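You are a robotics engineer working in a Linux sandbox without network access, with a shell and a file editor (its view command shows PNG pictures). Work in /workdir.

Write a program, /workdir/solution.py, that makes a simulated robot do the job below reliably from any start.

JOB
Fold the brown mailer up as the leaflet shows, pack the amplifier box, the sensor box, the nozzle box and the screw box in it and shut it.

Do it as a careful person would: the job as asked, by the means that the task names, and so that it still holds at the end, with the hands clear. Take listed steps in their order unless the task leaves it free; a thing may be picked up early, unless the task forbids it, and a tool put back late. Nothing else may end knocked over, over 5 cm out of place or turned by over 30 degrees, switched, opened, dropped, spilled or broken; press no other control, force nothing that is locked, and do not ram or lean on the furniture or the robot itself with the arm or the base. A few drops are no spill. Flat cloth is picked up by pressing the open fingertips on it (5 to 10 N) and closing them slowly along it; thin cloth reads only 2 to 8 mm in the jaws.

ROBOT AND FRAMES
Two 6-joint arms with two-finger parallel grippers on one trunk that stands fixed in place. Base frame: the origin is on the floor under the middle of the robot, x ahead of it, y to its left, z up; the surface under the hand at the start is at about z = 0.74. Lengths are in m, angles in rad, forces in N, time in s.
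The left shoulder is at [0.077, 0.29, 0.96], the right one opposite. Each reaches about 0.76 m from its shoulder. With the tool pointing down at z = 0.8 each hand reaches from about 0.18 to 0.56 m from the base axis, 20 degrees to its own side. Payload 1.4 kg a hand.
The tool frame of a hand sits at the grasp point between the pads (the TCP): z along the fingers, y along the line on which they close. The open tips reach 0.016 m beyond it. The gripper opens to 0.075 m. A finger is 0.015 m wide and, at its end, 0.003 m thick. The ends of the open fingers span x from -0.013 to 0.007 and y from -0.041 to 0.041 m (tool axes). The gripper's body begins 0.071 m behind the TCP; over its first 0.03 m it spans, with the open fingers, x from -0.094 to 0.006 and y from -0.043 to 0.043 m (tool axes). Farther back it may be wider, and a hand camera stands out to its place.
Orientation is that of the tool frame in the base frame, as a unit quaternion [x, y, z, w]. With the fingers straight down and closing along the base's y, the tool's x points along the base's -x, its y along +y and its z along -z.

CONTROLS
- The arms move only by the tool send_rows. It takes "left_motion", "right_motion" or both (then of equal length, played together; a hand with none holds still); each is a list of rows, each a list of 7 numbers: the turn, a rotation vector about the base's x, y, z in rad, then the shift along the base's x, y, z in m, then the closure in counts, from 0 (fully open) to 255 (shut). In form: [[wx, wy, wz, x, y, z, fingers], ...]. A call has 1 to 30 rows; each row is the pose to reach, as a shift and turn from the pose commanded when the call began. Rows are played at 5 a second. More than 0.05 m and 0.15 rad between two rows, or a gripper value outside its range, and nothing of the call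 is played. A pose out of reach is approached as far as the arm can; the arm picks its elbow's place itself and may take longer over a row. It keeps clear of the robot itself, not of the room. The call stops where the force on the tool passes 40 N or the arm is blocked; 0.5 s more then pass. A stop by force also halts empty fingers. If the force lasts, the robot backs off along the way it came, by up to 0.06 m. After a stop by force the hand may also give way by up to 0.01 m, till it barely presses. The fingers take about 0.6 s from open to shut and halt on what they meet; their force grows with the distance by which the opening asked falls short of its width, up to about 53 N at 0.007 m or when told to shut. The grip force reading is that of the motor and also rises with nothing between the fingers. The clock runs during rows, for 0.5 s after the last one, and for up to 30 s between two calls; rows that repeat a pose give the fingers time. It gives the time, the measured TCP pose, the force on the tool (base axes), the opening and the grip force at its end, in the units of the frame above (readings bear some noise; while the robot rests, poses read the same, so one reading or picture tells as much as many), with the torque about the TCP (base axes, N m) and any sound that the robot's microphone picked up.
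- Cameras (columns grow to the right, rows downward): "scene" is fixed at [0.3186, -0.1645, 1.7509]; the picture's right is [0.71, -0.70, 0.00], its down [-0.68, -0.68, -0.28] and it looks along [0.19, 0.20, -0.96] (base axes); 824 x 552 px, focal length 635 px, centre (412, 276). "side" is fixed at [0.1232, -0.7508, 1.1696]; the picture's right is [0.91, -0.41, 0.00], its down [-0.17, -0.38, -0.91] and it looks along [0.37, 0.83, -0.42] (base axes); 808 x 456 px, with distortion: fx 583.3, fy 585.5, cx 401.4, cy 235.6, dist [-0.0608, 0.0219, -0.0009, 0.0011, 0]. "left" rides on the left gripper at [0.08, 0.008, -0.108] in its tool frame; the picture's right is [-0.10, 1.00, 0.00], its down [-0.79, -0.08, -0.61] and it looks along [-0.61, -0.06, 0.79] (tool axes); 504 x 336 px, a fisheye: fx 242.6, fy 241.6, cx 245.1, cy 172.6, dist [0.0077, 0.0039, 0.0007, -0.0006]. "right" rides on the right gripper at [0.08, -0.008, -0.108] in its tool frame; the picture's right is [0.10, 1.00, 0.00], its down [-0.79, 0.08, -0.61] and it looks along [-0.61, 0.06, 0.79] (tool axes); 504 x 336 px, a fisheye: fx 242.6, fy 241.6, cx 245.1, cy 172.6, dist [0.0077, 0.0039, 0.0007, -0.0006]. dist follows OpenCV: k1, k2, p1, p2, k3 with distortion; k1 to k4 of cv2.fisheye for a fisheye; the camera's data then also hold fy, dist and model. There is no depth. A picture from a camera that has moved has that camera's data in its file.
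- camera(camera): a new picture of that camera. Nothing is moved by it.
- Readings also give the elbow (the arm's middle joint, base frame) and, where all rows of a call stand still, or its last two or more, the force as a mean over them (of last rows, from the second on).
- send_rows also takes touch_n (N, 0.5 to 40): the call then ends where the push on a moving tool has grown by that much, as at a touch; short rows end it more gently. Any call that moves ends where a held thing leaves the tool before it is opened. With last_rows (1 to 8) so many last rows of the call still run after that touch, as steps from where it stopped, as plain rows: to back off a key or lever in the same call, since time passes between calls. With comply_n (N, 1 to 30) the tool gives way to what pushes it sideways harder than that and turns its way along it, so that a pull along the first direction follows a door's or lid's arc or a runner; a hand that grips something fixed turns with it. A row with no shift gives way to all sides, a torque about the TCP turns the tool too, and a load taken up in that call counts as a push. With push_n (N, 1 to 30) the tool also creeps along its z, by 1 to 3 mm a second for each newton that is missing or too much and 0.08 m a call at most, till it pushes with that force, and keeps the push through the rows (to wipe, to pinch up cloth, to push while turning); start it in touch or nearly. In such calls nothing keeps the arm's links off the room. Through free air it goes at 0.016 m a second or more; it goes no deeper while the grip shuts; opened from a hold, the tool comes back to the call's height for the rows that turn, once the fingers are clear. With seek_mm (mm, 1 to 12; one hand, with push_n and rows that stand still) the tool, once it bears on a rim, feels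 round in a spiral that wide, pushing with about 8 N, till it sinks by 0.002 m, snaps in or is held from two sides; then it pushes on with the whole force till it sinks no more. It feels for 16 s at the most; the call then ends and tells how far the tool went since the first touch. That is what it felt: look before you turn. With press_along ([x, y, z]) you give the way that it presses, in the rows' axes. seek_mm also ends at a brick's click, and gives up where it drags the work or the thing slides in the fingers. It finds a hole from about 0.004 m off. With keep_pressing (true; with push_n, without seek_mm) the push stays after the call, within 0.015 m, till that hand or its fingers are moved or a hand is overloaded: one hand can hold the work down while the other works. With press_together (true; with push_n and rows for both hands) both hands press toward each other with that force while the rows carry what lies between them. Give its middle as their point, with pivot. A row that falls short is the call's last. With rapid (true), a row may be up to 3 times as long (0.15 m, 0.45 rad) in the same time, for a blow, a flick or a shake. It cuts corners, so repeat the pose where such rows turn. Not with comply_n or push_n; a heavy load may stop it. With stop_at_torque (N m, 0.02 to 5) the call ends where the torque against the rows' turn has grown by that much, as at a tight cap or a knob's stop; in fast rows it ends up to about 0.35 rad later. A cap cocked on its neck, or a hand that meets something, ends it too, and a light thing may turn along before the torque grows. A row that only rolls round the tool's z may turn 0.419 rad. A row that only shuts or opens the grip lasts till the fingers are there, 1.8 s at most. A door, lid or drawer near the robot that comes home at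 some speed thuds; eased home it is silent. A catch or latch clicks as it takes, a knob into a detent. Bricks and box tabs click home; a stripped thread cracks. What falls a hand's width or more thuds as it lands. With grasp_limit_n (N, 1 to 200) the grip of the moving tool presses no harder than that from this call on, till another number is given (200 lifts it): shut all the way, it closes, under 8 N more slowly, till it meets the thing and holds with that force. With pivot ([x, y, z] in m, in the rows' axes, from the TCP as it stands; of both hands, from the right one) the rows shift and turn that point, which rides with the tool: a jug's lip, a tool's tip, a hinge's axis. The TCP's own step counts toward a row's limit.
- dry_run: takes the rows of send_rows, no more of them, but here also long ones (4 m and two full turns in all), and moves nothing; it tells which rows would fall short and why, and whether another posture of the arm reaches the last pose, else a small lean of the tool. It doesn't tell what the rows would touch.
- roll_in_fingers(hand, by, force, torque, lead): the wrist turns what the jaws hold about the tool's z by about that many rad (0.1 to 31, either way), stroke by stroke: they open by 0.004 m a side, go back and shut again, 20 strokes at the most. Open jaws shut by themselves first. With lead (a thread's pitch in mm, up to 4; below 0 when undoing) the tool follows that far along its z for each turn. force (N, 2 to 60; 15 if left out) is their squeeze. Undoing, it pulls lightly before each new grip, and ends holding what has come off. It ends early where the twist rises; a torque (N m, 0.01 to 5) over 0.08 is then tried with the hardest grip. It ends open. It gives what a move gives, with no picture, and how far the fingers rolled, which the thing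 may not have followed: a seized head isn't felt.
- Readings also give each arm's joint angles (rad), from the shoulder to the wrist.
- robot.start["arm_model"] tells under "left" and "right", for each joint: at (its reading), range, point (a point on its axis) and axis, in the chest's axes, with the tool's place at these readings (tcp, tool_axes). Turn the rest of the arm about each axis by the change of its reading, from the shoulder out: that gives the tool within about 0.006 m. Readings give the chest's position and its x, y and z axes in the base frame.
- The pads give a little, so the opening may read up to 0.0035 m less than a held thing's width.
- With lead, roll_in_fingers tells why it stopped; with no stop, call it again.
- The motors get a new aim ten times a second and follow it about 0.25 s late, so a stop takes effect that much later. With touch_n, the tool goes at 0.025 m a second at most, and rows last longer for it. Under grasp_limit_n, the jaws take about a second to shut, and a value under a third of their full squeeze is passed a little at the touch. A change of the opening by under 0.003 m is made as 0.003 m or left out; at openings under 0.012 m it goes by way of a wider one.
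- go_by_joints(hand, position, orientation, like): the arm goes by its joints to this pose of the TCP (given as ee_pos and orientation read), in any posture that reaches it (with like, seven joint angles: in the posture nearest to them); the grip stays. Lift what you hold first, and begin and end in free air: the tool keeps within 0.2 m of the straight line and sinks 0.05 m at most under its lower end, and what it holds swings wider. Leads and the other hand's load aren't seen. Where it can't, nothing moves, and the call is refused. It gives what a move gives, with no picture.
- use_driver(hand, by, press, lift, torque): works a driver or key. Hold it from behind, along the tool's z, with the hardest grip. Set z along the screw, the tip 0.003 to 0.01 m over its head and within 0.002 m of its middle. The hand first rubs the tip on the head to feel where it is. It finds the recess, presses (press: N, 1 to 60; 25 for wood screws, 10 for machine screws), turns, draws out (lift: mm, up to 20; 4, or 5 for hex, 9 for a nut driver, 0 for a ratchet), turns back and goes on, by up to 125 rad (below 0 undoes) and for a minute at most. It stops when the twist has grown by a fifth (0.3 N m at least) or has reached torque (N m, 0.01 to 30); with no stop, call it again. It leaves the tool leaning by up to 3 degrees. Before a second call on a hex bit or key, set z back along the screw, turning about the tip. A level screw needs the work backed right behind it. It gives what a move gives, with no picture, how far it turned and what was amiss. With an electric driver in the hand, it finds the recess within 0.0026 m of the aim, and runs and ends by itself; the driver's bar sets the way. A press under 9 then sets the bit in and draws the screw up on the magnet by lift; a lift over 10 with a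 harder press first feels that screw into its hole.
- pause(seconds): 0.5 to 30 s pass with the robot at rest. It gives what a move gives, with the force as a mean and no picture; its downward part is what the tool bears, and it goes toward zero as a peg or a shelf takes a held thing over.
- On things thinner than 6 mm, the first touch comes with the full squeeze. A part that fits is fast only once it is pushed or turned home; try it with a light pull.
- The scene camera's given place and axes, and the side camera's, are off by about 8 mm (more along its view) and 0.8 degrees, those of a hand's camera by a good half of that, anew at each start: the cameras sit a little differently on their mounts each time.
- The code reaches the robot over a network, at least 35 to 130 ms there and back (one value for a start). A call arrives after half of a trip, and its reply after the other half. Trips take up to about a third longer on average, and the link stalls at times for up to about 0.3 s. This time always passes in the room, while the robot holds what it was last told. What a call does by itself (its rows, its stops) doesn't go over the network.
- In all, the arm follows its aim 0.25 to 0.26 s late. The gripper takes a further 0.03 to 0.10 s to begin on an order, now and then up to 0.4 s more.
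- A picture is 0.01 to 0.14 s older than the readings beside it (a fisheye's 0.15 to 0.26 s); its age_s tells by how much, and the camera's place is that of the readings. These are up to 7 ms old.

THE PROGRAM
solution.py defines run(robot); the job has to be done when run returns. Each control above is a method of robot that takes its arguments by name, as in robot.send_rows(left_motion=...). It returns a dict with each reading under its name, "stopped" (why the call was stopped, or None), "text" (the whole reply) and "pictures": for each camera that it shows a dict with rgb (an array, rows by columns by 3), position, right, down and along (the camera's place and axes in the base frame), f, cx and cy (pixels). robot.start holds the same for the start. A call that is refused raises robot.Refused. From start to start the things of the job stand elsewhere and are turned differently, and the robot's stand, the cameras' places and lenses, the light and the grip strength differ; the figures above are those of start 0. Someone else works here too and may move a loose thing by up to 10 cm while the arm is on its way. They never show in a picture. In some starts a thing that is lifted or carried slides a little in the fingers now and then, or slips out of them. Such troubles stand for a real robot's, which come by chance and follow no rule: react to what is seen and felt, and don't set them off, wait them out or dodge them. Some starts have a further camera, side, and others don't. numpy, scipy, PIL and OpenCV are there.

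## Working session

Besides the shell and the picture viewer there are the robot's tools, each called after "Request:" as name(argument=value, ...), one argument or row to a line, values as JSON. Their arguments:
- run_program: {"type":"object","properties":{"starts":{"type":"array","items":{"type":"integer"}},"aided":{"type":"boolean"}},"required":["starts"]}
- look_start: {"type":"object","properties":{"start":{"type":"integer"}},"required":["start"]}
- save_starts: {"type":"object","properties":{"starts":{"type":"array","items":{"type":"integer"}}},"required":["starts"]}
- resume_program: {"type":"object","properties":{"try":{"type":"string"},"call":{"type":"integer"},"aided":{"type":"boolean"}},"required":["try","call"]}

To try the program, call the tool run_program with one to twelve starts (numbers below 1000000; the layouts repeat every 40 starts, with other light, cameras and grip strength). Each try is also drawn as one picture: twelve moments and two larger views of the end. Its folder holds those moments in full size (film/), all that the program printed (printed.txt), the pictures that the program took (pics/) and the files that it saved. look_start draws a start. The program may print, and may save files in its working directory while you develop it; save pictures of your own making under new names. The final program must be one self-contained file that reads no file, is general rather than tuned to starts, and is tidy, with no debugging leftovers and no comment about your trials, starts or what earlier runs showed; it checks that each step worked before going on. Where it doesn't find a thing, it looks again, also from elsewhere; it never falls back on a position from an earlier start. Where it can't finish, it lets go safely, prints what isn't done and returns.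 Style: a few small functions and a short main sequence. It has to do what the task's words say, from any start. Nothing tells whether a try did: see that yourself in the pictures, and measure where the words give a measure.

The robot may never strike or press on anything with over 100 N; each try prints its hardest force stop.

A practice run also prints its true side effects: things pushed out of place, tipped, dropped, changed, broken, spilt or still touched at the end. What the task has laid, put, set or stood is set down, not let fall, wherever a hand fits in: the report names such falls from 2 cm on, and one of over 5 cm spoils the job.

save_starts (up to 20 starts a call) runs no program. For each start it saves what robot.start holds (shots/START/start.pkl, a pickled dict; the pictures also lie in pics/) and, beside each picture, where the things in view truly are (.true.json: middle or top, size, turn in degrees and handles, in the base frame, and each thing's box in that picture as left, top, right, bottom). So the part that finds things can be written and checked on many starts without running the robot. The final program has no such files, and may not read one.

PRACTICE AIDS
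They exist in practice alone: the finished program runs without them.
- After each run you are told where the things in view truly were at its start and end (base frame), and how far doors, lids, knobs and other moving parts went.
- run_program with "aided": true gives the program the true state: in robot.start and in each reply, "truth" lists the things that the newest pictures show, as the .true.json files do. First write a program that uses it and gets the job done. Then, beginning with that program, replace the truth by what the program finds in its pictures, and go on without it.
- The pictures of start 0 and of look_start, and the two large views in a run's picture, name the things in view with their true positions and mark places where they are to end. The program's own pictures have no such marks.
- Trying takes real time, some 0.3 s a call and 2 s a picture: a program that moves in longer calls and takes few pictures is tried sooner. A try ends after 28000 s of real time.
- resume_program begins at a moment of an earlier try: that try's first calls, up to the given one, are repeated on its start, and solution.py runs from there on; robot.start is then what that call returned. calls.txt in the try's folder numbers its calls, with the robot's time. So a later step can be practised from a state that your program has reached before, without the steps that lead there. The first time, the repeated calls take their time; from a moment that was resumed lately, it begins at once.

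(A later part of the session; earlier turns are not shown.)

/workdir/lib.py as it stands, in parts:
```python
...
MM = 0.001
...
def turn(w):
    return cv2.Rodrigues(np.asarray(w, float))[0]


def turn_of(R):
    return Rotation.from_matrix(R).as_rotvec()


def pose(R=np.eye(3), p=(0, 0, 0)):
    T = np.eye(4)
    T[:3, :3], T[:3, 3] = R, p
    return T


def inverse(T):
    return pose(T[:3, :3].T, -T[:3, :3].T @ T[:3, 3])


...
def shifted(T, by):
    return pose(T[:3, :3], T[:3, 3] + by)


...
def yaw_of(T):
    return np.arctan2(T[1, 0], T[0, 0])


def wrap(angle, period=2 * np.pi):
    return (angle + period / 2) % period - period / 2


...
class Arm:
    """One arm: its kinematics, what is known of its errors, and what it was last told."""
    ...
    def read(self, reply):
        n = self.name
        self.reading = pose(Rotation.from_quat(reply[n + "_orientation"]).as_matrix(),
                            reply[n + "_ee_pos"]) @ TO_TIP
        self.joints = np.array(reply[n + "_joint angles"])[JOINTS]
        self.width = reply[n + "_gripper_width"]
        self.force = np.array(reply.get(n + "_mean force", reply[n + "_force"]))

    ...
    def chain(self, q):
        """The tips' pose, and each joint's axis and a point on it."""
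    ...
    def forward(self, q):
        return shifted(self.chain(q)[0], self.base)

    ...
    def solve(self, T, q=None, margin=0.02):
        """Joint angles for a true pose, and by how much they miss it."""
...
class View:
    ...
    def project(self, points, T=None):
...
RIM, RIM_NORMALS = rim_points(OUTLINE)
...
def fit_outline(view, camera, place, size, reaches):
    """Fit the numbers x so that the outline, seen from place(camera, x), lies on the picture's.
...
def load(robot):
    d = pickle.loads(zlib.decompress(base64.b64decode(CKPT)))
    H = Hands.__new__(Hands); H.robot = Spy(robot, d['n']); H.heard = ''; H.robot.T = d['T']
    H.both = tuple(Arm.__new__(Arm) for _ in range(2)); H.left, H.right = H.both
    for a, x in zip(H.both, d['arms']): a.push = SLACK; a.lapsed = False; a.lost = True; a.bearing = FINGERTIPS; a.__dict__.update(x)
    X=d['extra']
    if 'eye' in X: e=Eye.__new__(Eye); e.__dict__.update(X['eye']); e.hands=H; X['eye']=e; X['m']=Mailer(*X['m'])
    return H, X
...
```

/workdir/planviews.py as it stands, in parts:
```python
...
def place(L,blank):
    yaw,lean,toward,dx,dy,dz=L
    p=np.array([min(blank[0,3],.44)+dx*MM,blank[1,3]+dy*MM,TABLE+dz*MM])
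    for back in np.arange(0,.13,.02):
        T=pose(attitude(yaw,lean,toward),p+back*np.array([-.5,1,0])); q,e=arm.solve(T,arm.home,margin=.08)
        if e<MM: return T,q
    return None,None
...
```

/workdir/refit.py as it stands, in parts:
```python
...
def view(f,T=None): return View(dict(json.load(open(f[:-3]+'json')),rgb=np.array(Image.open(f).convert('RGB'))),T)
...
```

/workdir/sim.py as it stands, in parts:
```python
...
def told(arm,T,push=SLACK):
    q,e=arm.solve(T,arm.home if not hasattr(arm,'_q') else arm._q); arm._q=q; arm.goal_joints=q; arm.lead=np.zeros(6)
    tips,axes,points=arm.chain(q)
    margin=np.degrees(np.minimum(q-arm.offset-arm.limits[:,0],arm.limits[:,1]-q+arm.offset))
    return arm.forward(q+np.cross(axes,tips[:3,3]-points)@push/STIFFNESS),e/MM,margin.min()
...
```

```bash
cd /workdir; cat > cal.py <<'E'
from lib import *
import sys,glob
print=say
def loadcal(d):
    c=pickle.load(open(d+'/cal.pkl','rb')); A=[Arm.__new__(Arm) for _ in 'ab']
    for a,x in zip(A,c['arms']): a.__dict__.update(x)
    return A,c
if __name__=='__main__':
  for s in sys.argv[1:]:
    A,c=loadcal(f'runs/085_start{s}'); a=A[0]
    print('start',s,'fit-true',(c['fit']-c['true'])[:2,3]/MM,np.degrees(wrap(yaw_of(c['fit'])-yaw_of(c['true']))))
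    for q,cam in c['seen']['left']:
        hand=c['true']@cam@inverse(a.mount); b=a.base; a.base=np.zeros(3); qt,e=a.solve(hand,q+a.offset,margin=-.3); a.base=b
        seen=c['fit']@cam@inverse(a.lens); told=a.forward(q+a.offset)
        print(np.degrees(q).round().astype(int),'dq',np.degrees(qt-q),'res',(seen-told)[:3,3]/MM,np.degrees(turn_of(seen[:3,:3]@told[:3,:3].T)))
E
python3 cal.py 0 6 2
```

```text
start 0 fit-true [  2.3 -15.8] -1.6123243049927063
[-15  44  88  66  43  51] dq [-1.1 -1.9  4.  -4.1 -0.5  1.3] res [-1.4  0.1 -0.4] [-0.3 -0.4  0. ]
[-16  44 105  57  34  30] dq [-0.9 -1.2  2.3 -2.8  0.   0.9] res [ 1.6 -1.2  0.8] [-0.  -0.5 -0.2]
[ -4  28 141 -20  42  95] dq [-1.3 -1.3  2.8 -3.9 -1.5  2. ] res [ 0.6  0.8 -0.3] [-0.1 -0.   0.1]
[ 28  21 163 -54  64 110] dq [-0.2 -1.6  3.1 -4.7 -1.   2.9] res [ 0.6  1.2 -0.1] [ 0.4  0.  -0.4]
[ 51  28  93  35  98 100] dq [ 1.2 -2.1  3.7 -4.6  0.3  4.5] res [-0.2  0.4 -3.3] [0.7 0.  0.1]
[ 42  57  50  56 103  96] dq [ 0.9 -4.2  7.9 -7.3  0.2  4.4] res [ 0.  -0.7 -1. ] [ 0.4 -0.4  0.2]
[ 32  68  32  84  95 107] dq [  0.7  -7.8  12.3 -10.9   0.5   4.4] res [ 8.7 -5.3 13.3] [-0.6 -2.9  0.2]
[ 63  48  56  66 107  17] dq [ 1.6 -3.4 12.4 -6.6  0.3  5.5] res [-11.7  23.7 -27.5] [4.8 1.9 0.3]
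[ 38  29 101  31 106 -54] dq [ 1.  -2.8  5.1 -5.5  0.6  4.4] res [-0.8 -0.6 -1. ] [ 0.2 -0.1  0. ]
[ 23  47  68  80  71 -69] dq [ 0.3 -4.5  8.1 -7.9  0.5  4.2] res [ 0.9 -0.  -1.1] [ 0.2 -0.6  0.4]
[ 11  34  84  48  37 -27] dq [ 0.2 -3.8  5.6 -5.   0.5  3.3] res [-1.1 -1.6  0.7] [ 0.5 -0.1  0.2]
[ 23  39  83  39  87 -17] dq [ 0.1 -3.6  6.  -5.8 -0.2  3.6] res [-0.5  1.4  0.8] [-0.1  0.   0. ]
[ 15  47  47  81  99 -16] dq [-0.  -5.9 10.1 -8.  -0.4  3.7] res [-0.5 -0.3  1.3] [-0.4 -0.3  0.1]
[ 15 -32 154   9  79 -44] dq [-0.8 -5.2  2.2 -0.4 -0.8  3.1] res [0.2 0.7 2.3] [-0.1  0.1 -0. ]
start 6 fit-true [-2.7  3. ] 0.1587574732790667
[-21  49  81  73  45  44] dq [ 0.8  0.3 -0.  -0.4  1.7 -0.1] res [-0.5  0.1 -1.3] [ 0.1 -0.8 -0.2]
[-22  49  98  69  38  20] dq [ 1.2  0.8 -0.5 -0.2  1.2  1.1] res [ 1.  -2.5 -1.2] [-0.2  0.2  0.2]
[-12  28 137  -8  38  84] dq [ 1.2  0.4 -0.1 -1.3  2.7  1.1] res [ 1.4 -0.9  0.9] [ 0.5 -0.6  0.2]
[ 17  18 166 -50  56 102] dq [ 0.1  1.3 -1.   0.8  1.6 -0.2] res [0.5 1.2 0.3] [-0.2  0.3 -0. ]
[ 47  21 103  31  97  96] dq [ 0.1  1.1 -1.2  1.1  2.1 -0.3] res [1.4 0.2 0.2] [0.3 0.1 0.2]
[ 39  48  68  47 102  92] dq [ 0.4  1.3 -1.7  1.5  1.9 -0.4] res [-0.8 -0.2 -0.8] [ 0.2  0.4 -0.1]
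[ 30  64  39  79  95 104] dq [ 0.4 -1.5  3.2 -2.2  2.2 -1.1] res [-1.2  1.7  0.6] [-0.4 -1.  -0.9]
[ 61  39  73  59 107  15] dq [ 0.3  1.  -0.9  1.1  1.8 -0.2] res [-1.8 -0.1 -1.2] [0.4 0.3 0.1]
[ 33  24 108  27 104 -59] dq [-0.1  1.2 -1.1  1.   1.6  0.2] res [ 0.9  1.9 -1. ] [-0.3  0.2  0.8]
[ 20  48  66  81  71 -73] dq [ 0.4  1.3 -1.8  1.3  1.8 -0.2] res [ 1.3 -0.7 -0.3] [-0.2 -0.2  0.1]
[  5  35  82  57  36 -37] dq [ 0.5  1.2 -1.3  1.2  2.3  0. ] res [ 0.8  1.6 -1.3] [0.5 0.3 0.2]
[ 17  36  87  37  85 -22] dq [ 0.1  0.9 -1.7  1.8  1.  -0.4] res [0.1 0.2 2.7] [-0.6  0.4 -0.2]
[ 12  48  46  82  99 -19] dq [  5.4 -18.1  21.5  -9.8   8.3   3.9] res [-34.4 -11.2  44.1] [ 3.6 -9.5 -0.3]
[  1 -34 154  14  68 -55] dq [ 0.3  1.4  0.1 -0.5  1.5 -0.1] res [-0.6  0.2 -0.3] [-0.4  0.1 -0.1]
start 2 fit-true [ 4.4 -7.2] -0.9717113393563175
[-2 37 99 45 41 72] dq [-0.8 -2.4  4.1 -3.6 -0.6  1.8] res [-0.6  0.8  1. ] [-0.1 -0.2  0.2]
[ -1  36 119  27  31  60] dq [-0.8 -2.1  3.3 -2.8 -0.3  2.2] res [0.9 0.7 1.5] [0.1 0.4 0.4]
[ 11  28 145 -35  51 111] dq [-0.3 -2.   3.2 -3.  -0.3  2.3] res [-0.   0.5  0.1] [0.2 0.2 0.1]
[ 58  47  61  49 101 106] dq [ 1.1 -0.9  2.3 -2.4  0.6  3.3] res [-2.7  0.1 -4.3] [ 1.1 -0.1 -0.3]
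[ 48  73  21  73 104 102] dq [ 1.  -4.5  6.  -6.3  1.   3.5] res [  7.4 -11.2  18.5] [-1.5 -2.8  0. ]
[ 68  57  40  74 108  22] dq [ 1.3 -2.1  8.6 -5.5  0.4  4. ] res [ -5.1   8.8 -17.9] [ 2.5  0.4 -0.1]
[ 47  43  77  43 108 -45] dq [ 0.5 -1.7  4.1 -3.9  0.3  3.4] res [ 0.4  0.7 -3. ] [0.4 0.2 0.1]
[ 32  54  56  83  69 -60] dq [ 0.2 -4.   7.6 -6.8  0.2  3.6] res [ 2.  -0.8 -0.4] [ 0.2 -0.7  0.4]
[ 22  37  81  34  41 -10] dq [ 0.4 -3.4  5.4 -4.9  0.8  3. ] res [-1.2 -1.8  0.9] [ 0.5 -0.4  0.1]
[33 50 63 47 91 -8] dq [ 0.2 -3.2  6.2 -5.1  0.2  3. ] res [-0.   0.7  0.3] [ 0.1 -0.1  0. ]
[ 22  49  49  83 100  -8] dq [-0.1 -4.2  7.8 -5.9 -0.4  2.9] res [ 1.2 -0.2  0.5] [-0.3 -0.3  0.2]
[ 39 -19 147   3  98 -28] dq [ 1.8 -3.2  2.5 -1.4  1.7  3.5] res [-0.9 -0.3  0.8] [ 0.2 -0.3 -0.1]
```

```bash
cd /workdir; cat > t2.py <<'E'
from cal import *
def fit(a,seen,place,sb,sm,loss='cauchy'):
    def res(e):
        out=[e[:6]/.05,e[6:9]/sb,e[9:12]/.01,e[12:15]/sm]
        for q,cam in seen:
            hand=place@cam@inverse(a.mount)@pose(turn(e[9:12]),e[12:15]); told=shifted(a.chain(q+e[:6])[0],e[6:9])
            out+=[(hand-told)[:3,3]/.0012,turn_of(hand[:3,:3]@told[:3,:3].T)/.006]
        return np.concatenate(out)
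    x=least_squares(res,np.zeros(15),loss='soft_l1').x; x=least_squares(res,x,loss=loss,f_scale=2).x
    r=res(x)[15:].reshape(-1,6); n=np.linalg.norm(r[:,:3],axis=1)*1.2
    return x,n
for s in (0,2,5,6,1,3,4,8):
    A,c=loadcal(f'runs/085_start{s}'); print('start',s,'fit-true',(c['fit']-c['true'])[:2,3]/MM,'%.1f'%np.degrees(wrap(yaw_of(c['fit'])-yaw_of(c['true']))))
    for a in A:
        x,n=fit(a,c['seen'][a.name],c['true'],.02,.005)
        print('  ',a.name[0],'off',np.degrees(x[:6]),'base',x[6:9]/MM,'mount',np.degrees(x[9:12]),x[12:]/MM,'res',n.round().astype(int))
E
python3 t2.py
```

```text
start 0 fit-true [  2.3 -15.8] -1.6
   l off [ 0.2 -0.4  0.4 -3.8 -0.3  3.6] base [-13.2   6.   -1.6] mount [ 0.1 -0.4  0.1] [-1.5  1.3 -0.1] res [ 1  2  1  2  4  1 17 38  1  2  2  2  1  2]
   r off [-0.1  0.1  0.2  2.   1.5  0.7] base [ 8.   3.3 -1.9] mount [ 0.   0.4 -0. ] [-0.5  0.1 -0.3] res [ 0  3  1  1  1  2 10 12  2  1  2  2  1  1]
start 2 fit-true [ 4.4 -7.2] -1.0
   l off [-0.5  0.3  0.4 -2.9 -0.5  2.2] base [-12.3   1.4   2.1] mount [ 0.2 -0.1  0.1] [-1.7  0.9  0.6] res [ 1  1  1  5 23 20  3  2  3  1  1  1]
   r off [ 1.4  0.  -0.1 -0.2  2.8  0.1] base [-0. -2. -2.] mount [ 0.3 -0.2  0. ] [-1.3 -0.8  1.2] res [1 2 1 1 0 3 1 1 3 2 1 3]
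start 5 fit-true [11.3 -3.6] -0.8
   l off [-0.5 -0.1  0.2 -4.  -1.6 -0.9] base [-15.    0.2  -1.3] mount [-0.2  0.  -0. ] [-1.7  2.1  2.1] res [ 2  1  1  2 10 29  1  3  6  3  4  2]
   r off [-0.2  0.9 -0.4 -1.5 -0.8  0.5] base [-4.7 -4.7  0.9] mount [ 0.1  0.1 -0. ] [-1.8 -0.5  0.7] res [2 0 0 2 1 3 2 2 5 1 2 1]
start 6 fit-true [-2.7  3. ] 0.2
   l off [ 0.4  0.  -0.   0.9  1.9 -0.2] base [ 4.1 -1.3 -2.9] mount [-0.2  0.1 -0. ] [-0.3  0.2  0.5] res [ 2  3  2  1  1  1  2  2  2  1  2  3 58  1]
   r off [ 0.7  0.2 -0.7  0.8  1.9  2.6] base [ 1.6 -1.5 -4.1] mount [-0.6  0.2 -0.1] [-0.6 -0.3  1.1] res [2 2 1 2 1 1 3 4 3 2 1 1 1 2]
start 1 fit-true [-3.4 -1.5] -0.4
   l off [-0.3  0.6 -1.   0.7 -0.1 -3. ] base [-0.5 -0.1 -1.6] mount [ 0.4 -0.3 -0.1] [-1.8  1.2 -1.2] res [1 2 0 5 5 1 2 1 2 2]
   r off [-0.3  0.2 -0.2  1.7  0.3 -0.1] base [ 5.4  0.1 -1.4] mount [0.1 0.2 0. ] [-0.7 -0.5 -0.5] res [1 2 1 3 2 1 2 0 2 2 2 2 1]
start 3 fit-true [-9.8 -0.6] -0.2
   l off [-1.4  0.2 -0.3  2.9 -2.6  3. ] base [ 8.9  1.8 -5.7] mount [-0.2 -0.1  0.1] [-0.7  0.5  1.7] res [1 4 3 3 2 2 3 1 1 1 2 2 1]
   r off [ 0.5  0.3 -0.5  2.9  0.9 -0.7] base [11.8 -3.  -4.8] mount [ 0.1 -0.1  0. ] [-1.3 -1.1  0.2] res [1 2 1 3 1 1 2 2 1 2 2 2]
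start 4 fit-true [11.2 -1.1] -0.3
   l off [-0.4 -0.1 -0.3 -2.5 -1.4  1. ] base [-12.6   2.8  -2.7] mount [-0.1  0.   0. ] [-1.   1.   1.2] res [1 2 2 2 1 5 1 1 2 2 6 2]
   r off [-0.1  0.8 -0.6 -1.9 -0.3  1.7] base [-7.8 -3.2 -0.9] mount [-0.4 -0.2 -0.1] [-2.3 -0.3  1.9] res [3 1 1 2 1 3 1 3 1 1 5 1]
start 8 fit-true [-3.3  2.6] 0.4
   l off [-1.   0.3  0.   2.  -1.5 -0.5] base [ 7.5 -0.6 -3.7] mount [ 0.2 -0.1 -0. ] [-0.8  1.   1.4] res [1 3 1 2 2 3 1 5 2 2 2 2 2 1]
   r off [ 0.6  0.3 -0.4 -0.4  1.  -2. ] base [-0.6 -0.5 -2.8] mount [-0.3 -0.   0.1] [-1.5 -0.5  1.4] res [1 3 1 1 2 1 2 0 1 1 2 2 1]
```

```bash
cd /workdir; cat > t3.py <<'E'
exec(open('t2.py').read().split('for s in (0')[0])
from refit import view
ims=[]
for s,name,ks in ((0,'left',(6,7)),(0,'right',(6,7)),(6,'left',(12,)),(2,'left',(4,))):
    A,c=loadcal(f'runs/085_start{s}'); a=A[name=='right']; seen=c['seen'][name]
    x,n=fit(a,seen,c['true'],.02,.005); fs=[f for f in sorted(glob.glob(f'runs/085_start{s}/pics/*_{name}.png'))[1:]]
    for k in ks:
        v=view(fs[k]); q,cam=seen[k]; im=v.rgb.copy()
        model=inverse(c['true'])@shifted(a.chain(q+x[:6])[0],x[6:9])@inverse(pose(turn(x[9:12]),x[12:15]))@a.mount
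        for C,col in ((cam,(255,0,0)),(model,(0,255,0))):
            for p in v.project(np.c_[RIM,0*RIM[:,0]+.002],C): cv2.circle(im,tuple(np.int32(p-.5+.5)),0,col)
        print(s,name,k,fit_outline(v,cam,nudge,6,(2,))[1],fit_outline(v,model,nudge,6,(8,4,2))[1],v.data.get('age_s'))
        ims.append(im)
cv2.imwrite('v/m.png',np.vstack([np.hstack(ims[:3]),np.hstack(ims[3:6])])[...,::-1])
E
python3 t3.py
```

```text
0 left 6 177 177 0.206
0 left 7 214 21 0.203
0 right 6 155 156 0.219
0 right 7 212 210 0.209
6 left 12 108 175 0.231
2 left 4 204 67 0.204
```

View /workdir/v/m.png

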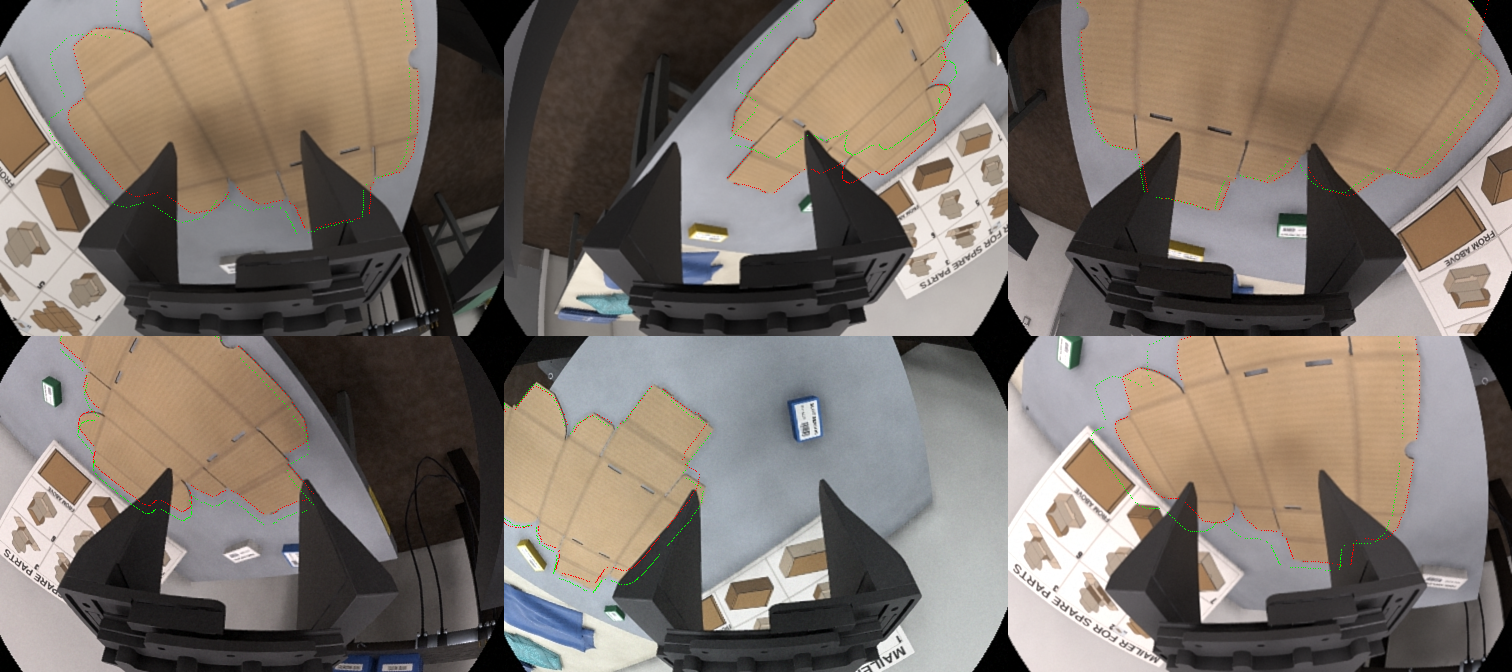

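```bash
cd /workdir; ls; wc -l src/*
```

```text
cal.py
cal0.py
ed.py
exp.py
geo.py
lg.py
lib.py
log8.pkl
mk.py
mont.py
pics
planviews.py
refit.py
runs
shots
side.py
sim.py
solution.py
src
st1.py
st2.py
st3.py
start0
study.pkl
t.py
t2.py
t3.py
tables.pkl
v
  101 src/a_math.py
  223 src/b_arm.py
  137 src/c_vision.py
  146 src/d_calib.py
  106 src/dev.py
   65 src/e_model.py
  191 src/f_look.py
  215 src/g_fold.py
  117 src/h_sides.py
  167 src/i_pack.py
  117 src/j_close.py
  163 src/k_main.py
 1748 total
```

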